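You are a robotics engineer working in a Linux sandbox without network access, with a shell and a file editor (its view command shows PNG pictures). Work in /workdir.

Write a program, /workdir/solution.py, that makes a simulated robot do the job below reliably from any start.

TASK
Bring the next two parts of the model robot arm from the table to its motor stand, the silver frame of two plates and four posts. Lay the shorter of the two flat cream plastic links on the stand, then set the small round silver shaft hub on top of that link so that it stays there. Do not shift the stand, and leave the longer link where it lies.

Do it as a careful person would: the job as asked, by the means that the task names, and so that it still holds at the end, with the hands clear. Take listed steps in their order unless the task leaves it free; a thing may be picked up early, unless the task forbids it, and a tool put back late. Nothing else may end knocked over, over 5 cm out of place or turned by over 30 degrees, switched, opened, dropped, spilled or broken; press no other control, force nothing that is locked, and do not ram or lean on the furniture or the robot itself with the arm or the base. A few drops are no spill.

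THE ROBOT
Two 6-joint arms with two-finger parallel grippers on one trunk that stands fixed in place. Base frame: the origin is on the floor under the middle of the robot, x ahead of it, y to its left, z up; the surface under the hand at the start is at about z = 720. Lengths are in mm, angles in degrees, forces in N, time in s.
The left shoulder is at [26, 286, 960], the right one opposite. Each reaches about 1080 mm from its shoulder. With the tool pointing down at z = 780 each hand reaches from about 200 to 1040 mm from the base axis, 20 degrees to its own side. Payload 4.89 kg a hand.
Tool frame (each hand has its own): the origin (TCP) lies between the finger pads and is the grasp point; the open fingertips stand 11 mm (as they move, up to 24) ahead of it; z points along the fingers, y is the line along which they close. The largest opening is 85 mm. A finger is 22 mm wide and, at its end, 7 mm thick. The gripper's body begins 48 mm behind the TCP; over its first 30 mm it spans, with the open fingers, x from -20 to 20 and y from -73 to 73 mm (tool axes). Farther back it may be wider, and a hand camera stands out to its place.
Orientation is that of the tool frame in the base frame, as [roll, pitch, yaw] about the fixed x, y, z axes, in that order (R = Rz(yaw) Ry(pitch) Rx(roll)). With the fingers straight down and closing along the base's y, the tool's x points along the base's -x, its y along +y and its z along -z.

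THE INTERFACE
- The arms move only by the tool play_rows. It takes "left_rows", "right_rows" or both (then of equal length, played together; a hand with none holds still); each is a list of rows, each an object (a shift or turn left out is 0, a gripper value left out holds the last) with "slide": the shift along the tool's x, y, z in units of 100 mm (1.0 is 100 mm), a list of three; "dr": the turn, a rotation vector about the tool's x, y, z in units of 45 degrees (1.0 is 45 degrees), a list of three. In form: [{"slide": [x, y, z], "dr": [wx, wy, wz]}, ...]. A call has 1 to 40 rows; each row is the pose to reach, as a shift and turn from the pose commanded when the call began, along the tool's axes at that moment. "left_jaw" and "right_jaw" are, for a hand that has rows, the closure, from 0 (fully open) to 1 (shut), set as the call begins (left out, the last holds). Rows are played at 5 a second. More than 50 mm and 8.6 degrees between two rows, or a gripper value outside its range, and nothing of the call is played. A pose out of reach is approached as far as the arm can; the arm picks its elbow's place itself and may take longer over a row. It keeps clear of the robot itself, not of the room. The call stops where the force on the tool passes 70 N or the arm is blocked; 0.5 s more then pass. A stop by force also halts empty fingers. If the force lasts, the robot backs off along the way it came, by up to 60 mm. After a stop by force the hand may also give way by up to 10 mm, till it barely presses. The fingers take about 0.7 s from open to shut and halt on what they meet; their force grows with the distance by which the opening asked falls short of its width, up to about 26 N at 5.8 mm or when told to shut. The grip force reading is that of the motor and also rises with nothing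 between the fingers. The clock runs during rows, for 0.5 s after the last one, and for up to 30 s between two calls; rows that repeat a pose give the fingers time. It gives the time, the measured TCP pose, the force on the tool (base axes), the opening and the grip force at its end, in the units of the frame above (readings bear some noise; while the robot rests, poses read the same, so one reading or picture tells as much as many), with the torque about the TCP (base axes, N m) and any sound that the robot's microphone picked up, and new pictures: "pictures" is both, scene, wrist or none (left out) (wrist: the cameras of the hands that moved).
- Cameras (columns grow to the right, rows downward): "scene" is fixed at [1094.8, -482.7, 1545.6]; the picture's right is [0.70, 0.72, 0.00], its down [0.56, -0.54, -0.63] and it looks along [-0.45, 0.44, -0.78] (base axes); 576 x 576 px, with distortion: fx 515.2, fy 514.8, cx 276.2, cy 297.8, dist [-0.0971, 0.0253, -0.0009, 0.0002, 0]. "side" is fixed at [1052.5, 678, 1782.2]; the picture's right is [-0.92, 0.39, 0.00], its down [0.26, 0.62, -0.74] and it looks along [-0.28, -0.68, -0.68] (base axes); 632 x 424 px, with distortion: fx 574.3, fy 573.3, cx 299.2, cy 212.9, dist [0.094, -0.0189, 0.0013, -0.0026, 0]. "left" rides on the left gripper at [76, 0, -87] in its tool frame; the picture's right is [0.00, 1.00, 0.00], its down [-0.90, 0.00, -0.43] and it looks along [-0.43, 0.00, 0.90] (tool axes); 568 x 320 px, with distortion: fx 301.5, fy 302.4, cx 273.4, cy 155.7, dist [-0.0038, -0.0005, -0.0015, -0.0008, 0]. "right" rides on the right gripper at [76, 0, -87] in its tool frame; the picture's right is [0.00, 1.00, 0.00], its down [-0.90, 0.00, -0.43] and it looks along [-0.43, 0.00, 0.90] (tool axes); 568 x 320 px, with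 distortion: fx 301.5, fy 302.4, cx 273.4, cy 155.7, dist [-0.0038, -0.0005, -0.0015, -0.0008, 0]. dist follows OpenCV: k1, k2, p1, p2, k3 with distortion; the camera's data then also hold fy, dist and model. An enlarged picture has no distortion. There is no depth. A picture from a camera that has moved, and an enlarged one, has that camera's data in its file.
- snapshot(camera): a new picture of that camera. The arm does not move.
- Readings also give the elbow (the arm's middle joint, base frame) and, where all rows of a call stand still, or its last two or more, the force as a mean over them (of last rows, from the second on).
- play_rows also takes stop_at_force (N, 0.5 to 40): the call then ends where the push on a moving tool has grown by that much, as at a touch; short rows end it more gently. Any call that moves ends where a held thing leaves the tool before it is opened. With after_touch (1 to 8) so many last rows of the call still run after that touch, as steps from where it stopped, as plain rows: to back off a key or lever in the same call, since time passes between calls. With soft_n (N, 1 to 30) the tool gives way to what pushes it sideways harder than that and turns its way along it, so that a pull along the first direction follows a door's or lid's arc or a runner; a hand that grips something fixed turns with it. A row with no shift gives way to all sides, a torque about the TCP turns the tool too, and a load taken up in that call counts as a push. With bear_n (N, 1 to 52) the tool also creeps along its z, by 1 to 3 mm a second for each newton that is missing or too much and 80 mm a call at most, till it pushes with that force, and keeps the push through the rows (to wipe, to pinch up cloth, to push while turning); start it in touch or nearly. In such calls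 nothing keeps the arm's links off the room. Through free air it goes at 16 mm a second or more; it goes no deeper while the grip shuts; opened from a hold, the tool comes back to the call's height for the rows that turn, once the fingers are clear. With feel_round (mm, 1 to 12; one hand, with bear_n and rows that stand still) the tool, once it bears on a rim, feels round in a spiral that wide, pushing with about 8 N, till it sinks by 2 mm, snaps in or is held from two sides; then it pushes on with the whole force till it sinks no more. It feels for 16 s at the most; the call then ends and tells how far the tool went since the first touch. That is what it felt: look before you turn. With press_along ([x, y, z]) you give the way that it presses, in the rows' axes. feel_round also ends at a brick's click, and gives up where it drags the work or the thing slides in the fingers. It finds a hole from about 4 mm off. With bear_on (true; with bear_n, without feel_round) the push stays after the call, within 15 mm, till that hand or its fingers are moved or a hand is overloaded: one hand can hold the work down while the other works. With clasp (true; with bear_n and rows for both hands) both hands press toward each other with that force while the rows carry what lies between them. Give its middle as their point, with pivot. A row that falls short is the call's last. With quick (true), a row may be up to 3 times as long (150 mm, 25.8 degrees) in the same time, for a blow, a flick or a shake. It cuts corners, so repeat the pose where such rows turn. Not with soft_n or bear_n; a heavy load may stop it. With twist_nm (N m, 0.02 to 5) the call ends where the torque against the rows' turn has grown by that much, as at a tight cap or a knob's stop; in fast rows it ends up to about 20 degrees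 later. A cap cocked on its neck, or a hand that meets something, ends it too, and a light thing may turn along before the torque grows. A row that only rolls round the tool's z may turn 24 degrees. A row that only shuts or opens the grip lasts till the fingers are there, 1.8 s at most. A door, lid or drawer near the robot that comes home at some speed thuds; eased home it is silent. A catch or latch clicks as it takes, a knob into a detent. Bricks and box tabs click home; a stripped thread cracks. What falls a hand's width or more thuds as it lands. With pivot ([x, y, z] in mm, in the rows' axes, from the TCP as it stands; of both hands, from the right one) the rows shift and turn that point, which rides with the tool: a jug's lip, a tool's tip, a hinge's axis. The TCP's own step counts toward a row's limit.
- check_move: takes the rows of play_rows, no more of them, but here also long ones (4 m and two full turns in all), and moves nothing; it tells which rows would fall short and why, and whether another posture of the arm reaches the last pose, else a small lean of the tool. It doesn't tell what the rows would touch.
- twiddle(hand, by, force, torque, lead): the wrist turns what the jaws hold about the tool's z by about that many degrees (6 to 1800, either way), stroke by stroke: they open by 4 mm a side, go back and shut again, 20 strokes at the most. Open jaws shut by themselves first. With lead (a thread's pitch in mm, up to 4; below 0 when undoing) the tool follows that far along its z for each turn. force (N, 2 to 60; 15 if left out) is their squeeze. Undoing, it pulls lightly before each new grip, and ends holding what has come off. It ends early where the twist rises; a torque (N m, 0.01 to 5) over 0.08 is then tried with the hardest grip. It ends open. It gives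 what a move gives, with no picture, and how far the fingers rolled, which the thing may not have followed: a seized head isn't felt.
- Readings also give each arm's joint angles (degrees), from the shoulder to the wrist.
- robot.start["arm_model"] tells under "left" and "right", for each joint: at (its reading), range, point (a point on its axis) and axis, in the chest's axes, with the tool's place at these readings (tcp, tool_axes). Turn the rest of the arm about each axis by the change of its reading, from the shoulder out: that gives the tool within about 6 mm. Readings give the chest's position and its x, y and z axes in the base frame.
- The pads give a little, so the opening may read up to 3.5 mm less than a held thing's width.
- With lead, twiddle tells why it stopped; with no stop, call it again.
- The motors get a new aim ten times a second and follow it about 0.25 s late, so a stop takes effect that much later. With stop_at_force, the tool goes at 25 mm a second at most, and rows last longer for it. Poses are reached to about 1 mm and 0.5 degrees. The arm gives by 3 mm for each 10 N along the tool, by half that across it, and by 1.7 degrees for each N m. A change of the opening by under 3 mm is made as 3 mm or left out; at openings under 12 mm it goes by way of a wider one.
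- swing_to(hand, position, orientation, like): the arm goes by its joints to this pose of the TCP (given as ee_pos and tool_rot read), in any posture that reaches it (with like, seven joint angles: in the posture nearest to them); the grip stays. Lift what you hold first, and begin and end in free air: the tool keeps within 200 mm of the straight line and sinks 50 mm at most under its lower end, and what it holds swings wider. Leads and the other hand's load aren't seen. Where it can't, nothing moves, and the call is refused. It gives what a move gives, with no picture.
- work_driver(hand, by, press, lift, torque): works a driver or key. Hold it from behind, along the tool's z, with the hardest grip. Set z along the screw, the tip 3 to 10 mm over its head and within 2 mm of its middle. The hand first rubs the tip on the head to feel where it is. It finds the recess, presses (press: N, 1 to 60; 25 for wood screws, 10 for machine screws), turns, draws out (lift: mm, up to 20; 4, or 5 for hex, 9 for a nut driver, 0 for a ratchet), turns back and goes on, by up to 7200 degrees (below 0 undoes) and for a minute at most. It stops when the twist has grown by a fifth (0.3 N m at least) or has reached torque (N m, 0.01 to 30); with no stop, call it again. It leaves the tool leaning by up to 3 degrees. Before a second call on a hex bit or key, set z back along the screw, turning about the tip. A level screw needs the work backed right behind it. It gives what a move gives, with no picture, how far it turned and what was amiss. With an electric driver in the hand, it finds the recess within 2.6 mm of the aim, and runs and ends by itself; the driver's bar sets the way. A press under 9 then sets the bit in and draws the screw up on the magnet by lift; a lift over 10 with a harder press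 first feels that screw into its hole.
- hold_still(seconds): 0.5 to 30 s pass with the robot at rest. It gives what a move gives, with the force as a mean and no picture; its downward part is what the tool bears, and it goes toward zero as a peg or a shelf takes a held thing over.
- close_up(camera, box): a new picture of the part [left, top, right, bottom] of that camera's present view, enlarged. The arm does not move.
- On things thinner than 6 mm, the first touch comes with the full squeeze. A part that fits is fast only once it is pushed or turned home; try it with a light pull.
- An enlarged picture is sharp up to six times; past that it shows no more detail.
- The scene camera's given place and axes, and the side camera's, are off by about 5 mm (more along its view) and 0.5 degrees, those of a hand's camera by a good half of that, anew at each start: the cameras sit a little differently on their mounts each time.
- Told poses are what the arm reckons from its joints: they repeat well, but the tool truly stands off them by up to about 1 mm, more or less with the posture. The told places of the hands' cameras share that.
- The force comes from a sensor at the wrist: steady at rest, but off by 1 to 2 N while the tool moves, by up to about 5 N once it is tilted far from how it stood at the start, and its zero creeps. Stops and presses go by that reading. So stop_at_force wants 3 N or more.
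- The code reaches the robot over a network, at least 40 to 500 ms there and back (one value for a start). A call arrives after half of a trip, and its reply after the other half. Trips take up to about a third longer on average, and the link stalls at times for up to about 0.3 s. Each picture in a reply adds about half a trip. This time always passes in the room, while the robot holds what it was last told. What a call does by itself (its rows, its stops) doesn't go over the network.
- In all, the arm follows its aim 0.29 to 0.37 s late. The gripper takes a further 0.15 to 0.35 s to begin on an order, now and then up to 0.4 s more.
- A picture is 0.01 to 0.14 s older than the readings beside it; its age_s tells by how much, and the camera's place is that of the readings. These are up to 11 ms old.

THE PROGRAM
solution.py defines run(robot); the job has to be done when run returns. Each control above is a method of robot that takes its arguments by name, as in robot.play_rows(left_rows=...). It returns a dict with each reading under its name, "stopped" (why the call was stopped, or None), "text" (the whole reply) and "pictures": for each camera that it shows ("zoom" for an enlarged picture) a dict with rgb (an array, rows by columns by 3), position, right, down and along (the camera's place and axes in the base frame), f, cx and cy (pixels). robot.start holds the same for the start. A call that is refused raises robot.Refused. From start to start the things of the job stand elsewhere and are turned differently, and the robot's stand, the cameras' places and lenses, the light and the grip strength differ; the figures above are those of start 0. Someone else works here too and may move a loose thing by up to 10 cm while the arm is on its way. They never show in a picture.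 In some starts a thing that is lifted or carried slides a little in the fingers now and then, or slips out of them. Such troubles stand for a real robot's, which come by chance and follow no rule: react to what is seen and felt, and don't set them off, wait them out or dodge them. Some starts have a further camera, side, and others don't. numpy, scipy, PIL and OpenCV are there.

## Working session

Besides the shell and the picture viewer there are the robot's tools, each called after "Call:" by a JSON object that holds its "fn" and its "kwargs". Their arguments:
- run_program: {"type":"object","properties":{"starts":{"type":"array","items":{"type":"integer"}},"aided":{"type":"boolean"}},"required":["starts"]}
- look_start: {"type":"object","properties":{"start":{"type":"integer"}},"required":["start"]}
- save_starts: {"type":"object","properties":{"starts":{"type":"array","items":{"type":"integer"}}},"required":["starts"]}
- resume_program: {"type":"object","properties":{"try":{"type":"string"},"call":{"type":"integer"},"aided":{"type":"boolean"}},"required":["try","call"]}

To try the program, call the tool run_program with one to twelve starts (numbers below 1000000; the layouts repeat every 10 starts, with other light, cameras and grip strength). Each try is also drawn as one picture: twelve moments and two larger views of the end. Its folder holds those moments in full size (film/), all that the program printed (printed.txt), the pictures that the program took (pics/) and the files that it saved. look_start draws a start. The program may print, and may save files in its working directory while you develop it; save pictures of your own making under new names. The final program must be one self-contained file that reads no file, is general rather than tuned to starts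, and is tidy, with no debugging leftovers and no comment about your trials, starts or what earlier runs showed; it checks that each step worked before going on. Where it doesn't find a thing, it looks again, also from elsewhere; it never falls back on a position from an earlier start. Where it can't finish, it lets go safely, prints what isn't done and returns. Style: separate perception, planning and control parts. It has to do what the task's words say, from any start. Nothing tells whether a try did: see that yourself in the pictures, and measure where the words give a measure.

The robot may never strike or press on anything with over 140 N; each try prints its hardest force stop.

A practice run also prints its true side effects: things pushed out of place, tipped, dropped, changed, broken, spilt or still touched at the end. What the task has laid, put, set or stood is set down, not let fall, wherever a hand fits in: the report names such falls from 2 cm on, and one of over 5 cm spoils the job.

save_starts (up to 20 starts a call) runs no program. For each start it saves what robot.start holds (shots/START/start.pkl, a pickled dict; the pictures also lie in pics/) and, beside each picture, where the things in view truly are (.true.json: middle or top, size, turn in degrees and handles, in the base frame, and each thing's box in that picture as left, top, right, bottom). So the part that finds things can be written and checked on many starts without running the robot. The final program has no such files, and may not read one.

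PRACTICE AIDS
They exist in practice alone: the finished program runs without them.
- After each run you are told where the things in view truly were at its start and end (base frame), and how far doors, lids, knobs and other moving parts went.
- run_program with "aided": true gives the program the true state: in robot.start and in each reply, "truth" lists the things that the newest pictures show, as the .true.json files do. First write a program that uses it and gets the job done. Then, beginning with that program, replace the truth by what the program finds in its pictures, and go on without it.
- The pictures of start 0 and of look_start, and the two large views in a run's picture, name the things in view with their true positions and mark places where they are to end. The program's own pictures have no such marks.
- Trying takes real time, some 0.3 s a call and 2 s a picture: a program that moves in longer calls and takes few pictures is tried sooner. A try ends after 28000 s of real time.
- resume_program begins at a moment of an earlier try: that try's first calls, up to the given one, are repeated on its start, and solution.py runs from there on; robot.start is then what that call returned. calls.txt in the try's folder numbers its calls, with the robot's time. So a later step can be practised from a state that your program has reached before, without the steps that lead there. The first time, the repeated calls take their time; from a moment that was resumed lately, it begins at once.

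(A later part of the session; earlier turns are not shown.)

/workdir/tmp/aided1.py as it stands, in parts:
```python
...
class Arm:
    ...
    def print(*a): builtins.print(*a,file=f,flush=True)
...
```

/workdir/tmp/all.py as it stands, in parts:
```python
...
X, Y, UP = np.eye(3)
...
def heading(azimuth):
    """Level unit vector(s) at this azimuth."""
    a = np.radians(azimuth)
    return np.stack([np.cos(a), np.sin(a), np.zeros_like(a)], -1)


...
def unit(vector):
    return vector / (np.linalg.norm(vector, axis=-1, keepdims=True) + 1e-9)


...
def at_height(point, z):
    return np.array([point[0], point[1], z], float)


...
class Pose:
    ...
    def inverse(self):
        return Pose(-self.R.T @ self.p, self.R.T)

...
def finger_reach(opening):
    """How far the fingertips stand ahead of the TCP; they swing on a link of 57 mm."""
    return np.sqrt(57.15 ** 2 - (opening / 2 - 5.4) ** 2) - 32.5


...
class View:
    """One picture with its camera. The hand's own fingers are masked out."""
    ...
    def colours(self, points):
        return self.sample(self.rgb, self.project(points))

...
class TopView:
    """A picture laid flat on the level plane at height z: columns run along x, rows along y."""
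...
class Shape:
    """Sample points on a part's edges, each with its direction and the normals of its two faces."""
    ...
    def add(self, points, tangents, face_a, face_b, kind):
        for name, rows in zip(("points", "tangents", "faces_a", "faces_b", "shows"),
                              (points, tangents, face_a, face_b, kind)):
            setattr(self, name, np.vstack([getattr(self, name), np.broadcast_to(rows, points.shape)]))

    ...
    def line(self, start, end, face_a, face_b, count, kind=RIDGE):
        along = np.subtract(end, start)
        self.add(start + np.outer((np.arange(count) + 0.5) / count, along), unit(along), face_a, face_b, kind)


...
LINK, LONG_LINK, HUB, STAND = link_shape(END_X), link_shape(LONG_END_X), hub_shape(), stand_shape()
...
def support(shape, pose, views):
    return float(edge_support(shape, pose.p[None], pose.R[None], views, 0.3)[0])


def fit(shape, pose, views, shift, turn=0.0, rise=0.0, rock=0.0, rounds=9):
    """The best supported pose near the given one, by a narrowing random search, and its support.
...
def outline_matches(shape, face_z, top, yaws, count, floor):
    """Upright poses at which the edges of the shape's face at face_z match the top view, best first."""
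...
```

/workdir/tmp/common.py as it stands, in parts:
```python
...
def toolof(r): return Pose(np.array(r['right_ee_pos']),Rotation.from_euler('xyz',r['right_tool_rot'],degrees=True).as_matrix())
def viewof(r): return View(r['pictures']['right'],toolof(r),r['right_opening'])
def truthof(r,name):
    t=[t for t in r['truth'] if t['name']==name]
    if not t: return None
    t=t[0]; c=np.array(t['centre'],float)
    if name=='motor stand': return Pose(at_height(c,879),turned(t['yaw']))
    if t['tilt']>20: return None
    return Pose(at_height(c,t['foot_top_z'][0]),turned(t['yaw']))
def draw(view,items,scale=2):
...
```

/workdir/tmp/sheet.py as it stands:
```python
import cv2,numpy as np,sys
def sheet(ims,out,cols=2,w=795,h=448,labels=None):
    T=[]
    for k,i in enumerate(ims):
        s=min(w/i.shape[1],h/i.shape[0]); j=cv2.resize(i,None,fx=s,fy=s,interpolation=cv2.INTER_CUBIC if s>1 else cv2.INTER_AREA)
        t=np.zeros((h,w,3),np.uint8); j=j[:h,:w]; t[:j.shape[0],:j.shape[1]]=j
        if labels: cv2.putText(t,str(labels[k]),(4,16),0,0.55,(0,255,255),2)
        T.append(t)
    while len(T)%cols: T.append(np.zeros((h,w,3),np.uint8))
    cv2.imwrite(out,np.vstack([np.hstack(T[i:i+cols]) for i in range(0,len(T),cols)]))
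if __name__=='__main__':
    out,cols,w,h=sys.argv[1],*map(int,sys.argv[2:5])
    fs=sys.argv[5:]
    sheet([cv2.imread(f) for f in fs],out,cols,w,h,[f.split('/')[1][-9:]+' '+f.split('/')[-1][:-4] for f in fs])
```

View /workdir/tmp/a.png

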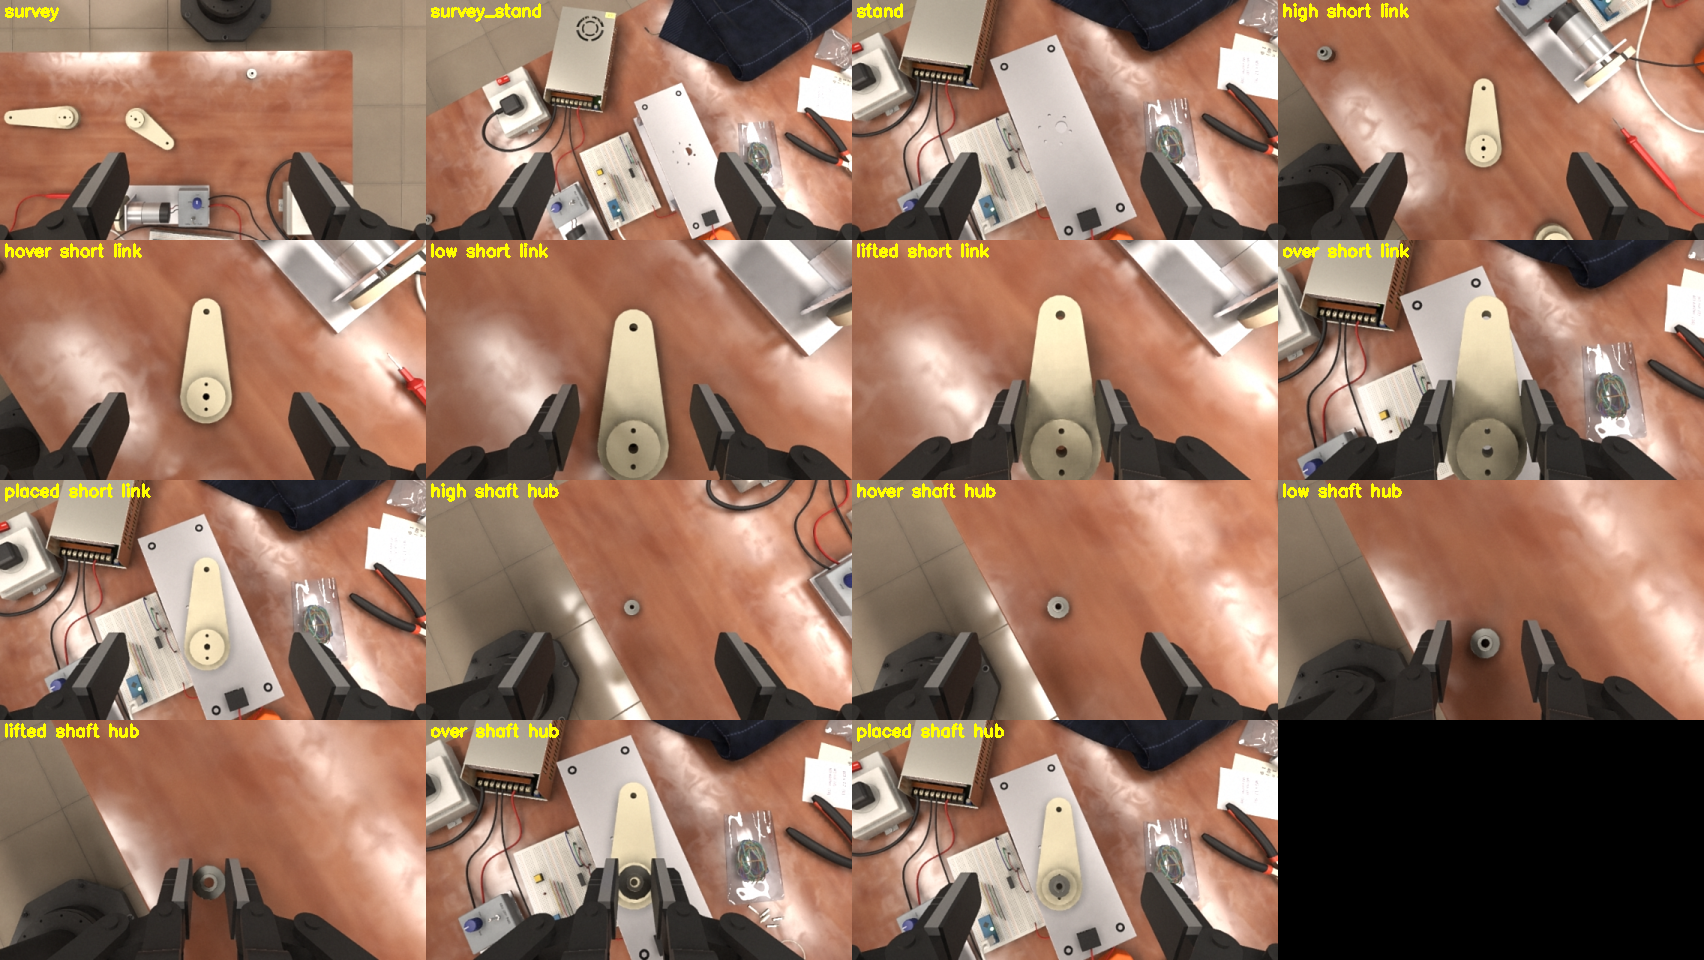

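```bash
cd /workdir; for r in 004_start3 005_start6 005_start14; do echo == $r; f=runs/$r/trace.txt; [ -f $f ] || f=runs/$r/printed.txt; grep -n -B7 -A5 -E "left the tool" $f | sed -e 's/err \[[^]]*\]//' -e 's/F \[[^]]*\]//' | cut -c1-190; done; cat runs/005_start6/calls.txt | head -20 | cut -c1-200
```

```text
== 004_start3
11-       short link [458.0, -64.0, 729.0] 107.0 0 [720.0, 737.0]
12-24.9 lifted short link at [461.1 -77.4 776.6 107.   30. ]   open 39.6 34.2 apex 751.6  
13-       short link [457.0, -64.0, 758.0] 107.0 0 [750.0, 767.0]
14-26.5 up short link at [461.1 -77.4 850.  107.   30. ]   open 39.6 34.6 apex 825.0  
15-       short link [457.0, -64.0, 832.0] 107.0 0 [823.0, 840.0]
16-28.0 turn short link at [461.1 -77.4 850.   90.   30. ]   open 39.6 34.9 apex 825.2  
17-       short link [461.0, -64.0, 832.0] 90.0 0 [823.0, 841.0]
18:29.9 half short link at [565.4 -94.6 899.7  79.2  30. ]   open 10.0 2.5 apex 873.0 stopped in row 5 (right hand): the held thing left the tool; the commanded pose is now the measured one 
19-       short link [519.0, -80.0, 728.0] 117.0 0 [720.0, 737.0]
20-32.0 lost at [565.4 -94.6 939.7  79.2  30. ]   open 85.2 0.0 apex 924.4  
== 005_start6
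7-19.8 hover short link at [ 641.5 -222.1  811.5  122.    35. ]   open 85.1 0.0 apex 795.8  
8-22.2 low short link at [ 625.6 -196.6  763.5  122.    35. ]   open 62.0 0.1 apex 742.0  
9-24.5 around short link at [ 627.  -198.8  746.4  122.    35. ]   open 62.0 0.0 apex 725.0  
10-27.2 shut at [ 627.  -198.8  746.4  122.    35. ]   open 40.0 23.0 apex 721.7  
11-       short link [630.0, -202.0, 729.0] -59.0 0 [720.0, 737.0]
12-28.9 lifted short link at [ 627.  -198.8  776.4  122.    35. ]   open 40.0 22.8 apex 751.5  
13-       short link [629.0, -202.0, 758.0] -59.0 0 [750.0, 767.0]
14:30.6 up short link at [ 627.  -198.8  838.   122.    35. ]   open 0.0 14.3 apex 811.7 stopped in row 3 (right hand): the held thing left the tool; the commanded pose is now the measured o
15-       short link [629.0, -202.0, 728.0] -59.0 0 [720.0, 737.0]
16-33.1 lost at [ 627.  -198.8  878.   122.    35. ]   open 84.7 0.1 apex 862.4  
17-35.4 search at [ 627.  -198.8 1000.   122.    35. ]   open 84.7 0.1 apex 984.8  
18-37.4 high short link at [ 646.3 -230.8  891.5  121.    35. ]   open 84.7 0.0 apex 875.6  
19-39.6 hover short link at [ 641.2 -222.3  811.5  121.    35. ]   open 84.7 0.1 apex 796.0  
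20-42.2 low short link at [ 625.7 -196.6  763.5  121.    35. ]   open 62.0 0.1 apex 742.0  
21-44.4 around short link at [ 627.  -198.7  746.4  121.    35. ]   open 62.0 0.0 apex 724.8  
22-47.1 shut at [ 627.  -198.7  746.4  121.    35. ]   open 40.0 22.9 apex 721.6  
23-       short link [630.0, -202.0, 729.0] -59.0 0 [720.0, 737.0]
24:48.8 lifted short link at [ 627.  -198.7  776.4  121.    35. ]   open 0.0 18.2 apex 750.4 stopped in row 3 (right hand): the held thing left the tool; the commanded pose is now the measur
25-       short link [625.0, -198.0, 728.0] -61.0 0 [720.0, 737.0]
26-50.7  at [ 627.  -198.7  860.   121.    35. ]   open 0.0 18.0 apex 834.5  
27-52.2 high short link at [ 641.3 -227.4  891.5  119.    35. ]   open 85.1 0.2 apex 876.7  
28-54.6 hover short link at [ 636.5 -218.7  811.5  119.    35. ]   open 85.1 0.0 apex 796.8  
29-57.0 low short link at [ 621.9 -192.5  763.5  119.    35. ]   open 62.0 0.0 apex 742.3  
== 005_start14
11-       short link [573.0, -262.0, 729.0] 142.0 0 [720.0, 737.0]
12-34.1 lifted short link at [ 576.  -264.4  776.4  321.    35. ]   open 39.6 21.6 apex 751.2  
13-       short link [573.0, -262.0, 758.0] 142.0 0 [750.0, 767.0]
14-35.7 up short link at [ 576.  -264.4  850.   321.    35. ]   open 39.6 20.8 apex 825.1  
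15-       short link [573.0, -262.0, 832.0] 142.0 0 [823.0, 841.0]
16-42.4 turn short link at [ 576.  -264.4  850.    90.    35. ]   open 38.7 22.1 apex 825.5  
17-       short link [575.0, -268.0, 831.0] -91.0 4 [820.0, 842.0]
18:45.3 half short link at [ 777.5 -205.   958.3   61.5   35. ]   open 0.0 17.0 apex 931.7 stopped in row 10 (right hand): the held thing left the tool; the commanded pose is now the measure
19-       short link [647.0, -187.0, 728.0] -90.0 173 [713.0, 743.0]
20-47.5 lost at [ 777.5 -205.   998.3   61.5   35. ]   open 85.2 0.1 apex 982.3  
21-       short link [645.0, -187.0, 727.0] -87.0 173 [712.0, 742.0]
22-48.8 search at [ 777.5 -205.  1000.    61.5   35. ]   open 85.2 0.1 apex 984.1  
23-50.8 high short link at [ 646.8 -220.6  891.5   93.    35. ]   open 85.2 0.0 apex 876.5  
1 2.8 s play_rows
2 4.8 s play_rows
3 9.4 s play_rows
4 11.4 s play_rows
5 14.5 s play_rows
6 17.5 s play_rows
7 19.8 s play_rows
8 22.2 s play_rows
9 24.5 s play_rows
10 27.2 s play_rows
11 28.9 s play_rows
12 30.6 s play_rows
13 33.1 s play_rows
14 35.4 s play_rows
15 37.4 s play_rows
16 39.6 s play_rows
17 42.2 s play_rows
18 44.4 s play_rows
19 47.1 s play_rows
20 48.8 s play_rows
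```

```bash
cd /workdir; cat > tmp/t3.py <<'E'
from common import *
ims=[]
for s in (5,9,12):
    L=pickle.load(open(f'/workdir/runs/005_start{s}/log.pkl','rb'))
    r=L[0]; im=r['pictures']['right']['rgb'][190:320,80:200,::-1].astype(np.float32)
    im=np.clip((im/255)**0.6*255,0,255).astype(np.uint8)
    ims.append(cv2.resize(im,None,fx=5,fy=5,interpolation=cv2.INTER_CUBIC))
    p=r['pictures']['right']; print({k:v for k,v in p.items() if k!='rgb'})
cv2.imwrite('/workdir/tmp/a.png',np.hstack(ims))
import json
print({(t['name'],tuple(t['foot_top_z'])) for s in range(20) for t in pickle.load(open(f'/workdir/shots/{s}/start.pkl','rb')).get('truth',[]) if 'link' in t['name'] or 'stand' in t['name']})
print({(t['name'],tuple(t['foot_top_z'])) for f in glob.glob('/workdir/shots/*/pics/*scene.true.json') for t in json.load(open(f)) if 'link' in t['name'] or 'stand' in t['name']})
E
cd tmp && python3 t3.py
```

```text
{'position': array([ 597.4, -100.3, 1170.1]), 'right': array([0., 1., 0.]), 'down': array([ 1., -0.,  0.]), 'along': array([ 0.,  0., -1.]), 'f': 301.5, 'cx': 273.4, 'cy': 155.7, 'fy': 302.4, 'dist': array([-0., -0., -0., -0.,  0.]), 'model': 'radial', 'age_s': 0.036}
{'position': array([ 595.7,  -99.9, 1169.2]), 'right': array([-0.,  1., -0.]), 'down': array([1., 0., 0.]), 'along': array([ 0., -0., -1.]), 'f': 301.5, 'cx': 273.4, 'cy': 155.7, 'fy': 302.4, 'dist': array([-0., -0., -0., -0.,  0.]), 'model': 'radial', 'age_s': 0.034}
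{'position': array([ 596.4,  -98.7, 1170.4]), 'right': array([-0.,  1., -0.]), 'down': array([1., 0., 0.]), 'along': array([ 0., -0., -1.]), 'f': 301.5, 'cx': 273.4, 'cy': 155.7, 'fy': 302.4, 'dist': array([-0., -0., -0., -0.,  0.]), 'model': 'radial', 'age_s': 0.024}
set()Traceback (most recent call last):
  File "/workdir/tmp/t3.py", line 12, in <module>
    print({(t['name'],tuple(t['foot_top_z'])) for f in glob.glob('/workdir/shots/*/pics/*scene.true.json') for t in json.load(open(f)) if 'link' in t['name'] or 'stand' in t['name']})
                                                                                                                                                    ~^^^^^^^^
TypeError: string indices must be integers, not 'str'
```

View /workdir/tmp/a.png

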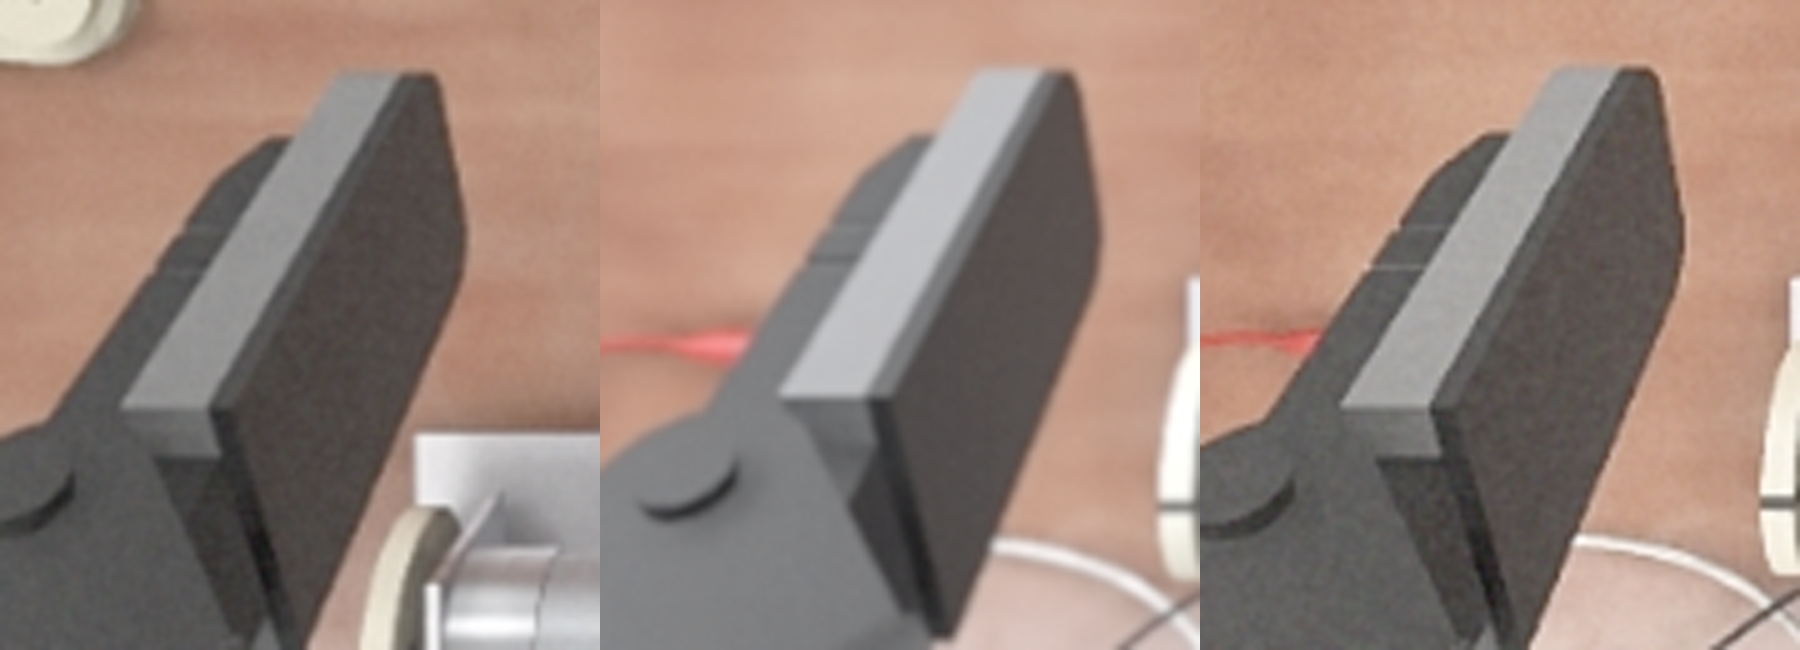

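```bash
cd /workdir; cat > tmp/t2.py <<'E'
from common import *
import json
def pad_shape(opening,a=1.3,th=7.6,half=11.0,ln=37.5,dt=0.):
    shape=Shape([0,0,0],20.0); tip=finger_reach(opening)+dt
    for side in (-1,1):
        face,inner,outer=side*(opening/2+np.array([0,a,th]))
        for p,q,n in (([half,inner,tip],[half,inner,tip-ln],12),([half,outer,tip],[half,outer,tip-ln],12),([half,inner,tip],[half,outer,tip],6),([7,face,tip],[-7,face,tip],8),([-half,face,tip-4],[-half,face,tip-25],12),([half,inner,tip-ln],[half,outer,tip-ln],6)):
            shape.line(np.array(p),np.array(q),X,X,n)
    return shape
Ls={s:pickle.load(open(f'/workdir/runs/005_start{s}/log.pkl','rb')) for s in range(3,15)}
V={s:[(View(r['pictures']['right']),toolof(r),r['right_opening']) for r in L[:2]] for s,L in Ls.items()}
def cal(s,**k):
    o=[];S=[]
    for v,T,w in V[s]:
        P,sc=fit(pad_shape(w,**k),T,[v],3,rise=3,rounds=12); o.append(T.R.T@(T.p-P.p)); S.append(sc)
    return np.mean(o,0),np.mean(S)
for k in ({},dict(a=1.0),dict(a=1.6),dict(th=7.3),dict(th=7.9),dict(ln=37),dict(ln=38),dict(ln=36.5),dict(half=10.7),dict(half=11.3)):
    R=[cal(s,**k) for s in V]; print(k,np.mean([r[0] for r in R],0),'%.3f'%np.mean([r[1] for r in R]))
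E=[]
for s,L in Ls.items():
    off,_=cal(s); out=[]; seen=set()
    for r in L:
        for tag,name,shape in (('stand','motor stand',STAND),('hover short link','short link',LINK),('low short link','short link',LINK),('hover shaft hub','shaft hub',HUB),('low shaft hub','shaft hub',HUB)):
            if r['tag']!=tag or tag in seen: continue
            seen.add(tag); T=truthof(r,name)
            if T is None: continue
            pic=dict(r['pictures']['right']); pic['position']=pic['position']+toolof(r).R@off
            v=View(pic,toolof(r),r['right_opening'])
            P,sc=fit(shape,T,[v],3,3 if shape is not HUB else 0,rise=3 if shape is not HUB else 0)
            h=unit(at_height(toolof(r).R[:,0],0)); d=P.p-T.p
            out.append('%4.1f %4.1f %4.1f|'%(d@h,d@np.cross(UP,h),d[2]))
    r=L[0]; print(s,toolof(r).inverse()(r['pictures']['right']['position'])+off,' '.join(out))
print({(t['name'],tuple(t['foot_top_z'])) for f in glob.glob('/workdir/shots/*/pics/*scene.true.json') for t in json.load(open(f))['things'] if 'link' in t['name'] or 'stand' in t['name']})
E
cd tmp && python3 t2.py
```

```text
{} [ 1.  -0.2  1.2] 0.663
{'a': 1.0} [ 1.  -0.2  1.3] 0.635
{'a': 1.6} [ 1.1 -0.2  1.1] 0.680
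{'th': 7.3} [ 0.8 -0.2  1.3] 0.684
{'th': 7.9} [ 1.3 -0.2  1. ] 0.630
{'ln': 37} [ 1.  -0.2  1. ] 0.663
{'ln': 38} [ 1.  -0.2  1.2] 0.665
{'ln': 36.5} [ 1.  -0.2  1. ] 0.670
{'half': 10.7} [ 0.8 -0.2  1.1] 0.681
{'half': 11.3} [ 1.3 -0.2  1.3] 0.630
3 [ 76.8   2.5 -82.9]  2.7  1.5 -1.7|  1.9  0.5 -1.2|  1.6  0.4 -1.7|  1.8  2.1  0.0|  1.4  1.7  0.0|
4 [ 78.4   0.5 -82.6]  1.7 -0.0 -0.9|  1.5 -1.0 -1.1|  1.3 -0.7 -1.9|  1.4  0.2  0.0|  1.5  0.5  0.0|
5 [ 79.2   0.1 -90.3]  2.7 -0.4  1.9|  3.4 -0.4  0.9|  3.4 -0.8 -0.5|  3.0 -0.8  0.0|  2.7 -0.9  0.0|
6 [ 77.5  -0.2 -84.2]  1.3 -0.5 -1.2|  0.7 -0.2 -1.4|  0.8  0.0 -2.1|  1.3 -0.2  0.0|  1.3 -0.1  0.0|
7 [ 76.9   1.7 -85.4]  2.3  1.1 -0.4|  2.2  1.3 -0.3|  2.0  1.5 -0.9|  1.9  1.1  0.0|  1.7  1.0  0.0|
8 [ 74.1  -1.9 -83.2]  1.3 -0.5 -2.5|  1.5 -0.3 -1.9|  1.6 -0.2 -1.5|  1.1  0.1  0.0|  1.2 -0.3  0.0|
9 [ 80.7  -2.6 -91.6] -0.6 -0.1 -0.6|  0.2  0.7  0.1|  0.4  0.8  0.3| -0.1 -0.3  0.0|  0.3 -0.5  0.0|
10 [ 77.    1.2 -82.4]  1.9  1.8  0.5|  1.7  1.8 -0.7|  1.5  1.2 -1.9|  1.8  1.7  0.0|  1.6  1.1  0.0|
11 [ 78.4  -2.8 -86.2]  2.0 -0.7  0.0|  1.1 -0.6 -1.2|  1.3 -0.5 -1.4|  2.3  0.1  0.0|  2.0 -0.0  0.0|
12 [ 78.4  -1.2 -89.1]  2.9  0.7 -0.3|  3.0  0.5  0.3|  2.6  0.4 -0.0|  2.6  0.9  0.0|  2.5  0.6  0.0|
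13 [ 75.9   0.4 -89.1]  2.5  0.3  0.5|  0.8  0.4 -0.3|  0.7 -0.1 -0.7|  1.8  0.4  0.0|  1.4  0.1  0.0|
14 [ 76.    2.2 -86.4]  1.4  1.9 -2.5|  0.7 -0.6 -2.0|  0.5 -0.7 -2.2|  0.4  1.4  0.0|  0.6  1.0  0.0|
{('short link', (720.0, 737.0)), ('motor stand', (720.0, 879.0)), ('link wire', (729.0, 733.0)), ('long link', (720.0, 737.0))}
```

```bash
cd /workdir/tmp; python3 - <<'E'
import re
s=open('t2.py').read()
s=s.replace("for k in ({},dict(a=1.0),dict(a=1.6),dict(th=7.3),dict(th=7.9),dict(ln=37),dict(ln=38),dict(ln=36.5),dict(half=10.7),dict(half=11.3)):","for k in ({},dict(a=1.3),dict(a=1.9),dict(th=7.1),dict(th=7.7),dict(ln=36),dict(ln=38),dict(half=10.3),dict(half=11.),dict(dt=-.5),dict(dt=-2)):")
s=s.replace("a=1.3,th=7.6,half=11.0,ln=37.5,dt=0.","a=1.6,th=7.4,half=10.6,ln=37,dt=-1.2")
s=s[:s.index("print({(t['name']")]
open('t2.py','w').write(s)
E
python3 t2.py
```

```text
{} [ 0.7 -0.2 -0.3] 0.717
{'a': 1.3} [ 0.6 -0.2 -0.1] 0.698
{'a': 1.9} [ 0.9 -0.2 -0.5] 0.727
{'th': 7.1} [ 0.6 -0.2 -0.2] 0.723
{'th': 7.7} [ 0.9 -0.2 -0.6] 0.704
{'ln': 36} [ 0.7 -0.2 -0.4] 0.748
{'ln': 38} [ 0.8 -0.2 -0.2] 0.717
{'half': 10.3} [ 0.5 -0.2 -0.4] 0.723
{'half': 11.0} [ 1.  -0.2 -0.2] 0.695
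{'dt': -0.5} [ 0.7 -0.2  0.4] 0.717
{'dt': -2} [ 0.7 -0.2 -1.2] 0.717
3 [ 76.6   2.5 -85.2]  1.3  1.5  0.1|  0.6  0.6  0.6|  0.3  0.4  0.2|  0.5  2.0  0.0| -0.2  1.7  0.0|
4 [ 78.2   0.5 -85.2] -0.0 -0.0  1.1| -0.2 -1.1  0.9| -0.4 -0.7  0.2| -0.0  0.3  0.0| -0.4  0.6  0.0|
5 [ 78.8   0.1 -91.6]  1.4 -0.5  2.5|  2.1 -0.4  1.5|  2.3 -0.8 -0.3|  2.0 -0.7  0.0|  1.6 -0.8  0.0|
6 [ 77.2  -0.2 -85.9]  0.2 -0.5  0.2| -0.4 -0.2 -0.1| -0.4 -0.0 -0.8|  0.4 -0.2  0.0|  0.1 -0.1  0.0|
7 [ 76.5   1.7 -86.8]  1.2  1.1  0.6|  1.1  1.3  0.7|  0.9  1.4 -0.0|  1.0  1.1  0.0|  0.5  1.0  0.0|
8 [ 73.8  -1.9 -84.2]  0.6 -0.5 -2.0|  0.7 -0.3 -1.2|  0.8 -0.2 -1.0|  0.4  0.1  0.0|  0.3 -0.3  0.0|
9 [ 80.4  -2.5 -92.6] -1.5 -0.2  0.1| -0.6  0.6  0.5| -0.5  0.8  1.0| -0.9 -0.4  0.0| -0.6 -0.6  0.0|
10 [ 76.8   1.2 -84. ]  0.7  1.9  1.3|  0.7  1.8  0.2|  0.4  1.2 -0.7|  0.8  1.7  0.0|  0.4  1.1  0.0|
11 [ 78.1  -2.8 -87.1]  1.2 -0.6  0.5|  0.2 -0.6 -0.6|  0.4 -0.4 -1.0|  1.6  0.1  0.0|  1.2 -0.1  0.0|
12 [ 78.1  -1.3 -90.9]  1.6  0.9  1.0|  1.6  0.6  1.3|  1.3  0.5  1.2|  1.4  1.0  0.0|  1.1  0.7  0.0|
13 [ 75.8   0.5 -90.6]  1.6  0.2  1.7|  0.0  0.3  1.2| -0.1 -0.2  0.6|  1.0  0.3  0.0|  0.5  0.1  0.0|
14 [ 75.8   2.2 -88. ]  0.4  1.9 -1.2| -0.4 -0.7 -0.7| -0.5 -0.7 -1.2| -0.5  1.4  0.0| -0.5  1.0  0.0|
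```

```bash
cd /workdir; cat > tmp/t4.py <<'E'
from common import *
np.set_printoptions(precision=2,suppress=True)
LP=np.array([[x,y,9.] for x in range(-10,36,5) for y in (-7,0,7)])
HP=np.array([7.5*heading(a)+8*UP for a in range(0,360,20)])
SP=np.array([[x,y,0.] for x in range(-60,90,10) for y in (-30,30)])
for f in sorted(glob.glob('/workdir/runs/00[45]_start*/log.pkl')):
    L=pickle.load(open(f,'rb')); out=[]; seen=set()
    for r in L:
        for tag,name,shape,P in (('survey','short link',LINK,LP),('placed short link','short link',LINK,LP),('stand','motor stand',STAND,SP),('survey','shaft hub',HUB,HP),('hover shaft hub','shaft hub',HUB,HP),('placed shaft hub','shaft hub',HUB,HP)):
            if r['tag']!=tag or (tag,name) in seen: continue
            seen.add((tag,name)); T=truthof(r,name)
            if T is None: continue
            v=viewof(r); Q,sc=fit(shape,T,[v],4,3 if shape is not HUB else 0)
            c=np.median(v.colours(Q(P)),0); l=np.log(c+10)
            out.append('%s %.2f %3d %5.2f %5.2f|'%(name[-3:],sc,c[1],l[0]-l[1],l[1]-l[2]))
    print(f.split('/')[3][9:],*out)
E
cd tmp; python3 t4.py
```

```text
0 ink 0.79 233  0.06  0.15| hub 0.72 126  0.11  0.08| and 0.83 199  0.03  0.00| ink 0.70 217  0.05  0.15| hub 0.65 121  0.03  0.06| hub 0.46 126  0.03  0.06|
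1 ink 0.81 254 -0.00  0.05| hub 0.75 219 -0.02  0.00| and 0.89 207 -0.04 -0.05| ink 0.76 233 -0.01  0.09| hub 0.73 149 -0.05 -0.01| hub 0.61 126 -0.04  0.01|
2 ink 0.81 195  0.02  0.12| hub 0.74  90  0.04  0.05| and 0.79 148 -0.01 -0.02| ink 0.71 153  0.02  0.13| hub 0.69  78 -0.01  0.03| hub 0.58  72 -0.01  0.03|
3 ink 0.72 213  0.00  0.13| hub 0.61 159 -0.03  0.05| and 0.78 169 -0.02 -0.01|
10 ink 0.81 178  0.04  0.17| hub 0.72 100  0.06  0.10| and 0.70 171  0.02  0.03| ink 0.73 180  0.04  0.18| hub 0.74 110  0.02  0.09| hub 0.57 104  0.02  0.08|
11 ink 0.82 211  0.06  0.15| hub 0.73 205  0.05  0.04| and 0.89 182  0.04  0.00| ink 0.73 207  0.07  0.15| hub 0.69 143  0.05  0.07| hub 0.50 134  0.05  0.07|
12 ink 0.76 228  0.03  0.11| hub 0.74 130  0.06  0.07| and 0.72 207  0.02 -0.00| ink 0.68 216  0.04  0.14| hub 0.69 132  0.03  0.05| hub 0.62 103  0.01  0.06|
13 ink 0.63 203  0.06  0.16| hub 0.63 144  0.05  0.07| and 0.86 175  0.03  0.03| ink 0.71 195  0.06  0.17| hub 0.69 131  0.02  0.07| hub 0.63  92  0.03  0.09|
14 ink 0.79 254  0.00  0.08| hub 0.74 148  0.08  0.08| and 0.84 224  0.04  0.00| hub 0.71 143  0.03  0.06| hub 0.59 143  0.04  0.06|
3 ink 0.67 218  0.00  0.13| hub 0.67 167 -0.00  0.05| and 0.77 169 -0.03 -0.01| ink 0.72 233  0.01  0.13| hub 0.69 137 -0.03  0.04| hub 0.59  90 -0.04  0.05|
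4 ink 0.79 248  0.02  0.09| hub 0.75 139  0.05  0.05| and 0.80 195  0.01 -0.02| ink 0.72 214  0.04  0.12| hub 0.69 125  0.02  0.02| hub 0.52 137  0.01  0.03|
5 ink 0.82 205  0.04  0.13| hub 0.71 107  0.04  0.06| and 0.84 189  0.01 -0.01| ink 0.68 213  0.04  0.14| hub 0.68 111  0.01  0.04| hub 0.55 130  0.01  0.04|
6 ink 0.75 255 -0.00  0.00| hub 0.70 197  0.04  0.06| and 0.83 213  0.01  0.01| ink 0.72 232  0.02  0.15| hub 0.70 149 -0.00  0.06| hub 0.53 124  0.00  0.07|
7 ink 0.80 196 -0.01  0.12| hub 0.70  95  0.01  0.03| and 0.85 151 -0.04 -0.03| ink 0.72 171 -0.01  0.12| hub 0.70  98 -0.04  0.02| hub 0.58  76 -0.04  0.02|
8 ink 0.82 239  0.06  0.16| hub 0.69 254  0.00  0.05| and 0.80 208  0.04  0.03| ink 0.72 233  0.07  0.18| hub 0.72 160  0.04  0.07| hub 0.62 101  0.05  0.09|
9 ink 0.79 237  0.02  0.10| hub 0.68  95  0.08  0.04| and 0.54 174 -0.01 -0.04| ink 0.57 198  0.02  0.11| hub 0.69 103 -0.00  0.02| hub 0.53  83 -0.01  0.02|
```

```bash
cd /workdir; cat > tmp/t5.py <<'E'
from common import *
np.set_printoptions(precision=0,suppress=True)
def foot(view,z):
    h,w=view.clear.shape
    c=np.array([[0,0],[w,0],[0,h],[w,h]],float)
    rays=np.c_[(c-view.centre)/view.focal,np.ones(4)]@view.axes.T
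    P=view.position+rays*((z-view.position[2])/rays[:,2])[:,None]
    return P.min(0),P.max(0)
for f in sorted(glob.glob('/workdir/runs/00[45]_start*/log.pkl')):
    L=pickle.load(open(f,'rb')); out=[]
    for r,name,shape,fz,z,step,yaws in ((L[0],'short link',LINK,9,720,2.5,range(0,360,5)),(L[0],'shaft hub',HUB,8,720,1.2,[0]),(L[1],'motor stand',STAND,0,879,2.5,np.arange(0,180,2.))):
        v=viewof(r); T=truthof(r,name); t0=time.time()
        top=TopView(v,z+fz,*foot(v,z+fz),step)
        C=outline_matches(shape,fz,top,yaws,6,0.1); t1=time.time()
        R=[fit(shape,c,[v],3,3 if shape is not HUB else 0) for c in C]
        good=[k for k,(p,s) in enumerate(R) if np.linalg.norm(p.p-T.p)<9]
        out.append('%s rank %s %s other %.2f (%.1fs)|'%(name[-4:],good,' '.join('%.2f'%R[k][1] for k in good),max([s for k,(p,s) in enumerate(R) if k not in good]+[0]),t1-t0))
    print(f.split('/')[3][9:],*out)
E
cd tmp; python3 t5.py
```

```text
0 link rank [0] 0.79 other 0.37 (0.1s)|  hub rank [0] 0.72 other 0.66 (0.0s)| tand rank [0] 0.75 other 0.53 (0.3s)|
1 link rank [0] 0.81 other 0.64 (0.1s)|  hub rank [0] 0.75 other 0.62 (0.0s)| tand rank [0] 0.78 other 0.37 (0.3s)|
2 link rank [0] 0.81 other 0.37 (0.1s)|  hub rank [0] 0.74 other 0.60 (0.0s)| tand rank [0] 0.75 other 0.44 (0.3s)|
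3 link rank [0] 0.72 other 0.36 (0.1s)|  hub rank [1] 0.61 other 0.60 (0.0s)| tand rank [0] 0.86 other 0.61 (0.3s)|
10 link rank [0] 0.81 other 0.59 (0.1s)|  hub rank [0] 0.72 other 0.60 (0.0s)| tand rank [0] 0.74 other 0.56 (0.3s)|
11 link rank [0] 0.82 other 0.60 (0.1s)|  hub rank [1] 0.73 other 0.59 (0.0s)| tand rank [0] 0.77 other 0.38 (0.3s)|
12 link rank [0] 0.76 other 0.59 (0.1s)|  hub rank [0] 0.75 other 0.56 (0.0s)| tand rank [0] 0.75 other 0.42 (0.3s)|
13 link rank [1] 0.63 other 0.59 (0.1s)|  hub rank [1] 0.64 other 0.54 (0.0s)| tand rank [0] 0.85 other 0.57 (0.3s)|
14 link rank [0] 0.79 other 0.58 (0.1s)|  hub rank [0] 0.74 other 0.59 (0.0s)| tand rank [0] 0.77 other 0.54 (0.3s)|
3 link rank [1] 0.67 other 0.61 (0.1s)|  hub rank [1] 0.68 other 0.54 (0.0s)| tand rank [0] 0.86 other 0.59 (0.3s)|
4 link rank [0] 0.79 other 0.56 (0.1s)|  hub rank [0] 0.75 other 0.60 (0.0s)| tand rank [0] 0.73 other 0.55 (0.3s)|
5 link rank [0] 0.82 other 0.61 (0.1s)|  hub rank [0] 0.71 other 0.56 (0.0s)| tand rank [1] 0.78 other 0.46 (0.3s)|
6 link rank [0] 0.75 other 0.53 (0.1s)|  hub rank [0] 0.70 other 0.64 (0.0s)| tand rank [0] 0.75 other 0.45 (0.3s)|
7 link rank [0] 0.80 other 0.58 (0.1s)|  hub rank [1] 0.70 other 0.55 (0.0s)| tand rank [0] 0.79 other 0.54 (0.3s)|
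8 link rank [0] 0.82 other 0.58 (0.1s)|  hub rank [1] 0.70 other 0.58 (0.0s)| tand rank [0] 0.74 other 0.54 (0.3s)|
9 link rank [0] 0.79 other 0.58 (0.1s)|  hub rank [1] 0.68 other 0.62 (0.0s)| tand rank [0] 0.65 other 0.43 (0.3s)|
```

```bash
cd /workdir; cat > tmp/t5.py <<'E'
from common import *
import copy
np.set_printoptions(precision=0,suppress=True)
def foot(view,z):
    h,w=view.clear.shape
    c=np.array([[0,0],[w,0],[0,h],[w,h]],float)
    rays=np.c_[(c-view.centre)/view.focal,np.ones(4)]@view.axes.T
    P=view.position+rays*((z-view.position[2])/rays[:,2])[:,None]
    return P.min(0),P.max(0)
def quarters(shape):
    lo,hi=shape.points.min(0),shape.points.max(0); u=((shape.points-(lo+hi)/2)/(hi-lo+1e-9))[:,:2]
    k=np.round(np.arctan2(u[:,1],u[:,0])/(np.pi/2)).astype(int)%4; Q=[]
    for i in range(4):
        s=copy.copy(shape)
        for n in ("points", "tangents", "faces_a", "faces_b", "shows"): setattr(s,n,getattr(shape,n)[k==i])
        Q.append(s)
    return Q
for f in sorted(glob.glob('/workdir/runs/00[45]_start*/log.pkl')):
    L=pickle.load(open(f,'rb')); out=[]
    def tag(t): return ([r for r in L if r['tag']==t]+[None])[0]
    for r,name,shape,fz,z,step,yaws in ((L[0],'short link',LINK,9,720,2.5,range(0,360,5)),(tag('high short link'),'short link',LINK,9,720,2.5,range(0,360,5)),(L[0],'shaft hub',HUB,8,720,1.2,[0]),(tag('high shaft hub'),'shaft hub',HUB,8,720,1,[0]),(L[1],'motor stand',STAND,0,879,2.5,np.arange(0,180,2.)),(L[2],'motor stand',STAND,0,879,2.5,np.arange(0,180,2.))):
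        if r is None: continue
        v=viewof(r); T=truthof(r,name); t0=time.time()
        top=TopView(v,z+fz,*foot(v,z+fz),step)
        C=outline_matches(shape,fz,top,yaws,6,0.1); t1=time.time()
        R=[fit(shape,c,[v],3,3 if shape is not HUB else 0) for c in C]
        R=[(p,s,min(support(q,p,[v]) for q in quarters(shape))) for p,s in R]
        good=[k for k,(p,s,q) in enumerate(R) if np.linalg.norm(p.p-T.p)<9]
        o=max([(q,s,tuple(p.p[:2].astype(int).tolist())) for k,(p,s,q) in enumerate(R) if k not in good]+[(0,0,0)])
        out.append('%s %s o %.2f %s|'%(name[-3:],' '.join('%.2f'%R[k][2] for k in good),o[0],o[2] if o[0]>.4 else ''))
    print(f.split('/')[3][9:],*out)
E
cd tmp; python3 t5.py
```

```text
0 ink 0.68 o 0.21 | hub 0.71 o 0.59 (765, -120)| and 0.52 o 0.15 | and 0.70 o 0.03 |
1 ink 0.74 o 0.24 | hub 0.75 o 0.55 (768, -17)| and 0.46 o 0.20 | and 0.54 o 0.08 |
2 ink 0.73 o 0.20 | hub 0.72 o 0.54 (764, -67)| and 0.47 o 0.17 | and 0.68 o 0.05 |
3 ink 0.57 o 0.25 | hub 0.13 o 0.48 (808, -100)| and 0.75 o 0.18 | and 0.69 o 0.15 |
10 ink 0.72 o 0.15 | ink 0.79 o 0.16 | hub 0.69 o 0.54 (767, -120)| hub 0.61 o 0.39 | and 0.50 o 0.19 | and 0.63 o 0.05 |
11 ink 0.74 o 0.12 | ink 0.75 o 0.13 | hub 0.70 o 0.50 (767, -10)| hub 0.65 o 0.41 (785, -13)| and 0.40 o 0.15 | and 0.88 o 0.07 |
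12 ink 0.66 o 0.12 | ink 0.80 o 0.21 | hub 0.72 o 0.47 (763, -64)| hub 0.57 o 0.37 | and 0.50 o 0.19 | and 0.58 o 0.10 |
13 ink 0.59 o 0.19 | ink 0.77 o 0.17 | hub 0.54 o 0.38 | hub 0.61 o 0.17 | and 0.75 o 0.11 | and 0.76 o 0.01 |
14 ink 0.70 o 0.28 | ink 0.77 o 0.20 | hub 0.73 o 0.48 (762, -123)| hub 0.63 o 0.27 | and 0.53 o 0.19 | and 0.72 o 0.03 |
3 ink 0.61 o 0.20 | ink 0.79 o 0.19 | hub 0.63 o 0.36 | hub 0.64 o 0.12 | and 0.70 o 0.13 | and 0.69 o 0.16 |
4 ink 0.70 o 0.15 | ink 0.76 o 0.18 | hub 0.74 o 0.51 (767, -117)| hub 0.59 o 0.24 | and 0.44 o 0.18 | and 0.69 o 0.06 |
5 ink 0.73 o 0.19 | ink 0.74 o 0.22 | hub 0.70 o 0.42 (815, -120)| hub 0.61 o 0.39 | and 0.00 o 0.19 | and 0.52 o 0.16 |
6 ink 0.69 o 0.14 | ink 0.73 o 0.14 | hub 0.65 o 0.55 (768, -65)| hub 0.65 o 0.38 | and 0.45 o 0.20 | and 0.68 o 0.09 |
7 ink 0.72 o 0.13 | ink 0.81 o 0.21 | hub 0.66 o 0.47 (764, -117)| hub 0.65 o 0.34 | and 0.55 o 0.19 | and 0.73 o 0.11 |
8 ink 0.72 o 0.15 | ink 0.81 o 0.20 | hub 0.69 o 0.49 (768, -119)| hub 0.58 o 0.32 | and 0.51 o 0.19 | and 0.75 o 0.01 |
9 ink 0.68 o 0.17 | ink 0.70 o 0.17 | hub 0.64 o 0.53 (764, -65)| hub 0.65 o 0.39 | and 0.46 o 0.15 | and -0.11 o 0.07 |
```

```bash
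cd /workdir; cat > tmp/t6.py <<'E'
from common import *
ims=[]
for run,k,name,shape in (('004_start3',0,'shaft hub',HUB),('005_start9',2,'motor stand',STAND),('005_start5',1,'motor stand',STAND),('005_start9',1,'motor stand',STAND)):
    r=pickle.load(open(f'/workdir/runs/{run}/log.pkl','rb'))[k]; v=viewof(r)
    P,s=fit(shape,truthof(r,name),[v],3,3)
    ims.append(draw(v,[(shape,P,(0,255,0))],2))
sheet(ims,'/workdir/tmp/a.png',2,795,448)
E
cd tmp; python3 t6.py
```

```text
(no output)
```

View /workdir/tmp/a.png

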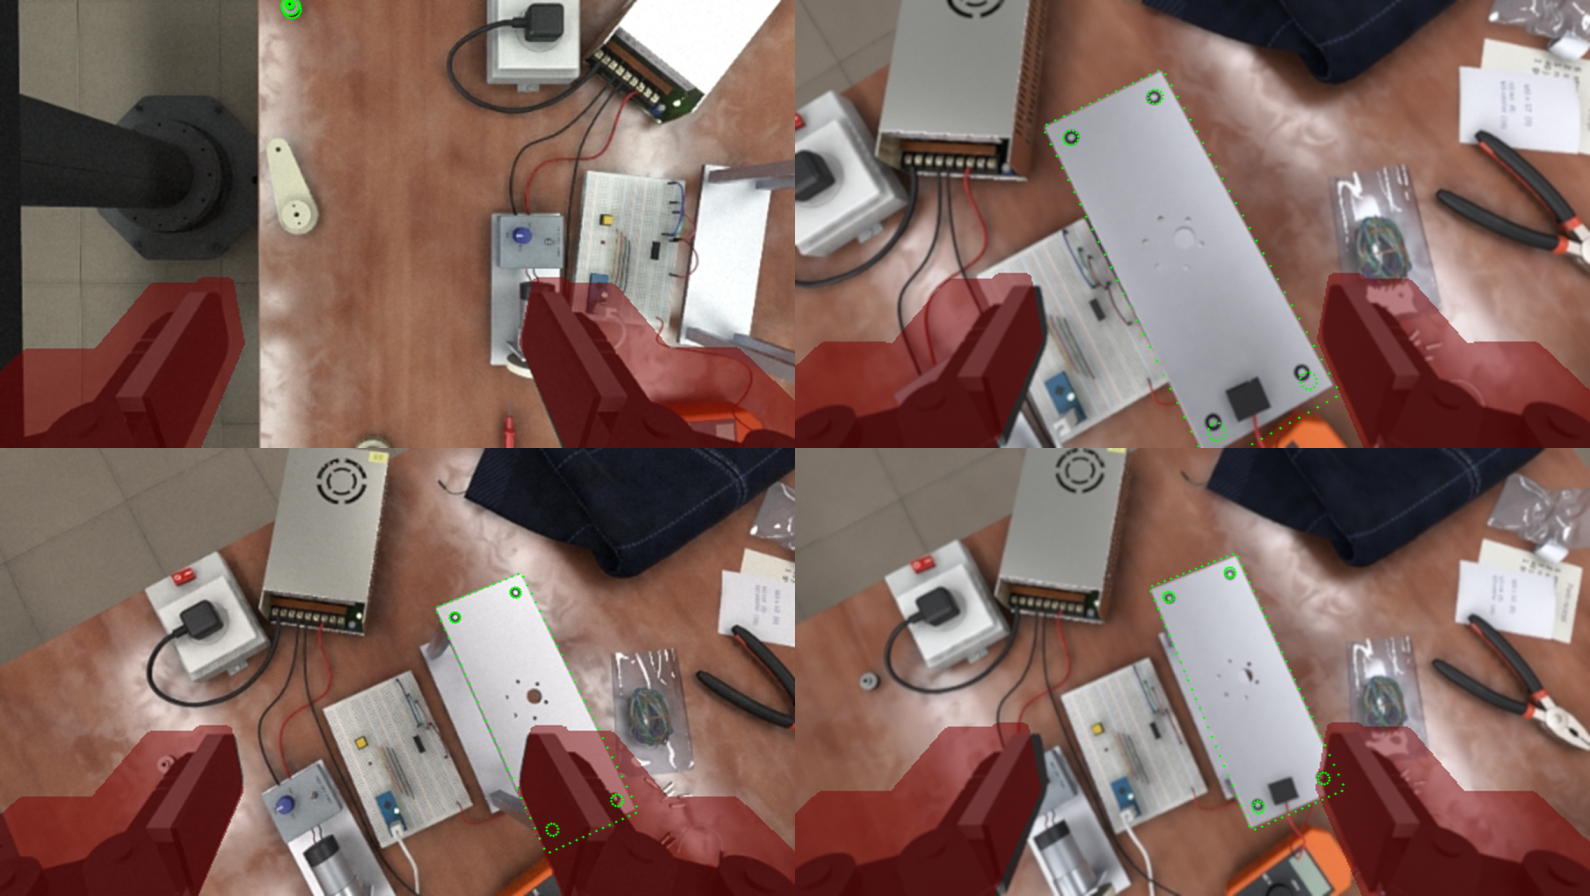

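```bash
cd /workdir
cat > solution.py <<'E'
import pickle
def run(robot):
    out=[]
    r=robot.snapshot(camera='right'); print(sorted(r.keys())); print(r['text'][:300])
    for box in ([200,100,300,200],[100,20,400,300],[250,120,290,160],[-20,250,100,400]):
        try:
            r=robot.close_up(camera='right',box=box); p=r['pictures']['zoom']
            print(box,sorted(r.keys())[:30],p['rgb'].shape,{k:v for k,v in p.items() if k!='rgb'})
        except robot.Refused as e: print('refused',e)
    r=robot.play_rows(right_rows=[{}],right_jaw=0.5); print(r['time_s'],r['right_opening'])
    r=robot.play_rows(right_rows=[{}],right_jaw=0.0); print(r['time_s'],r['right_opening'])
E
```

```text
(no output)
```

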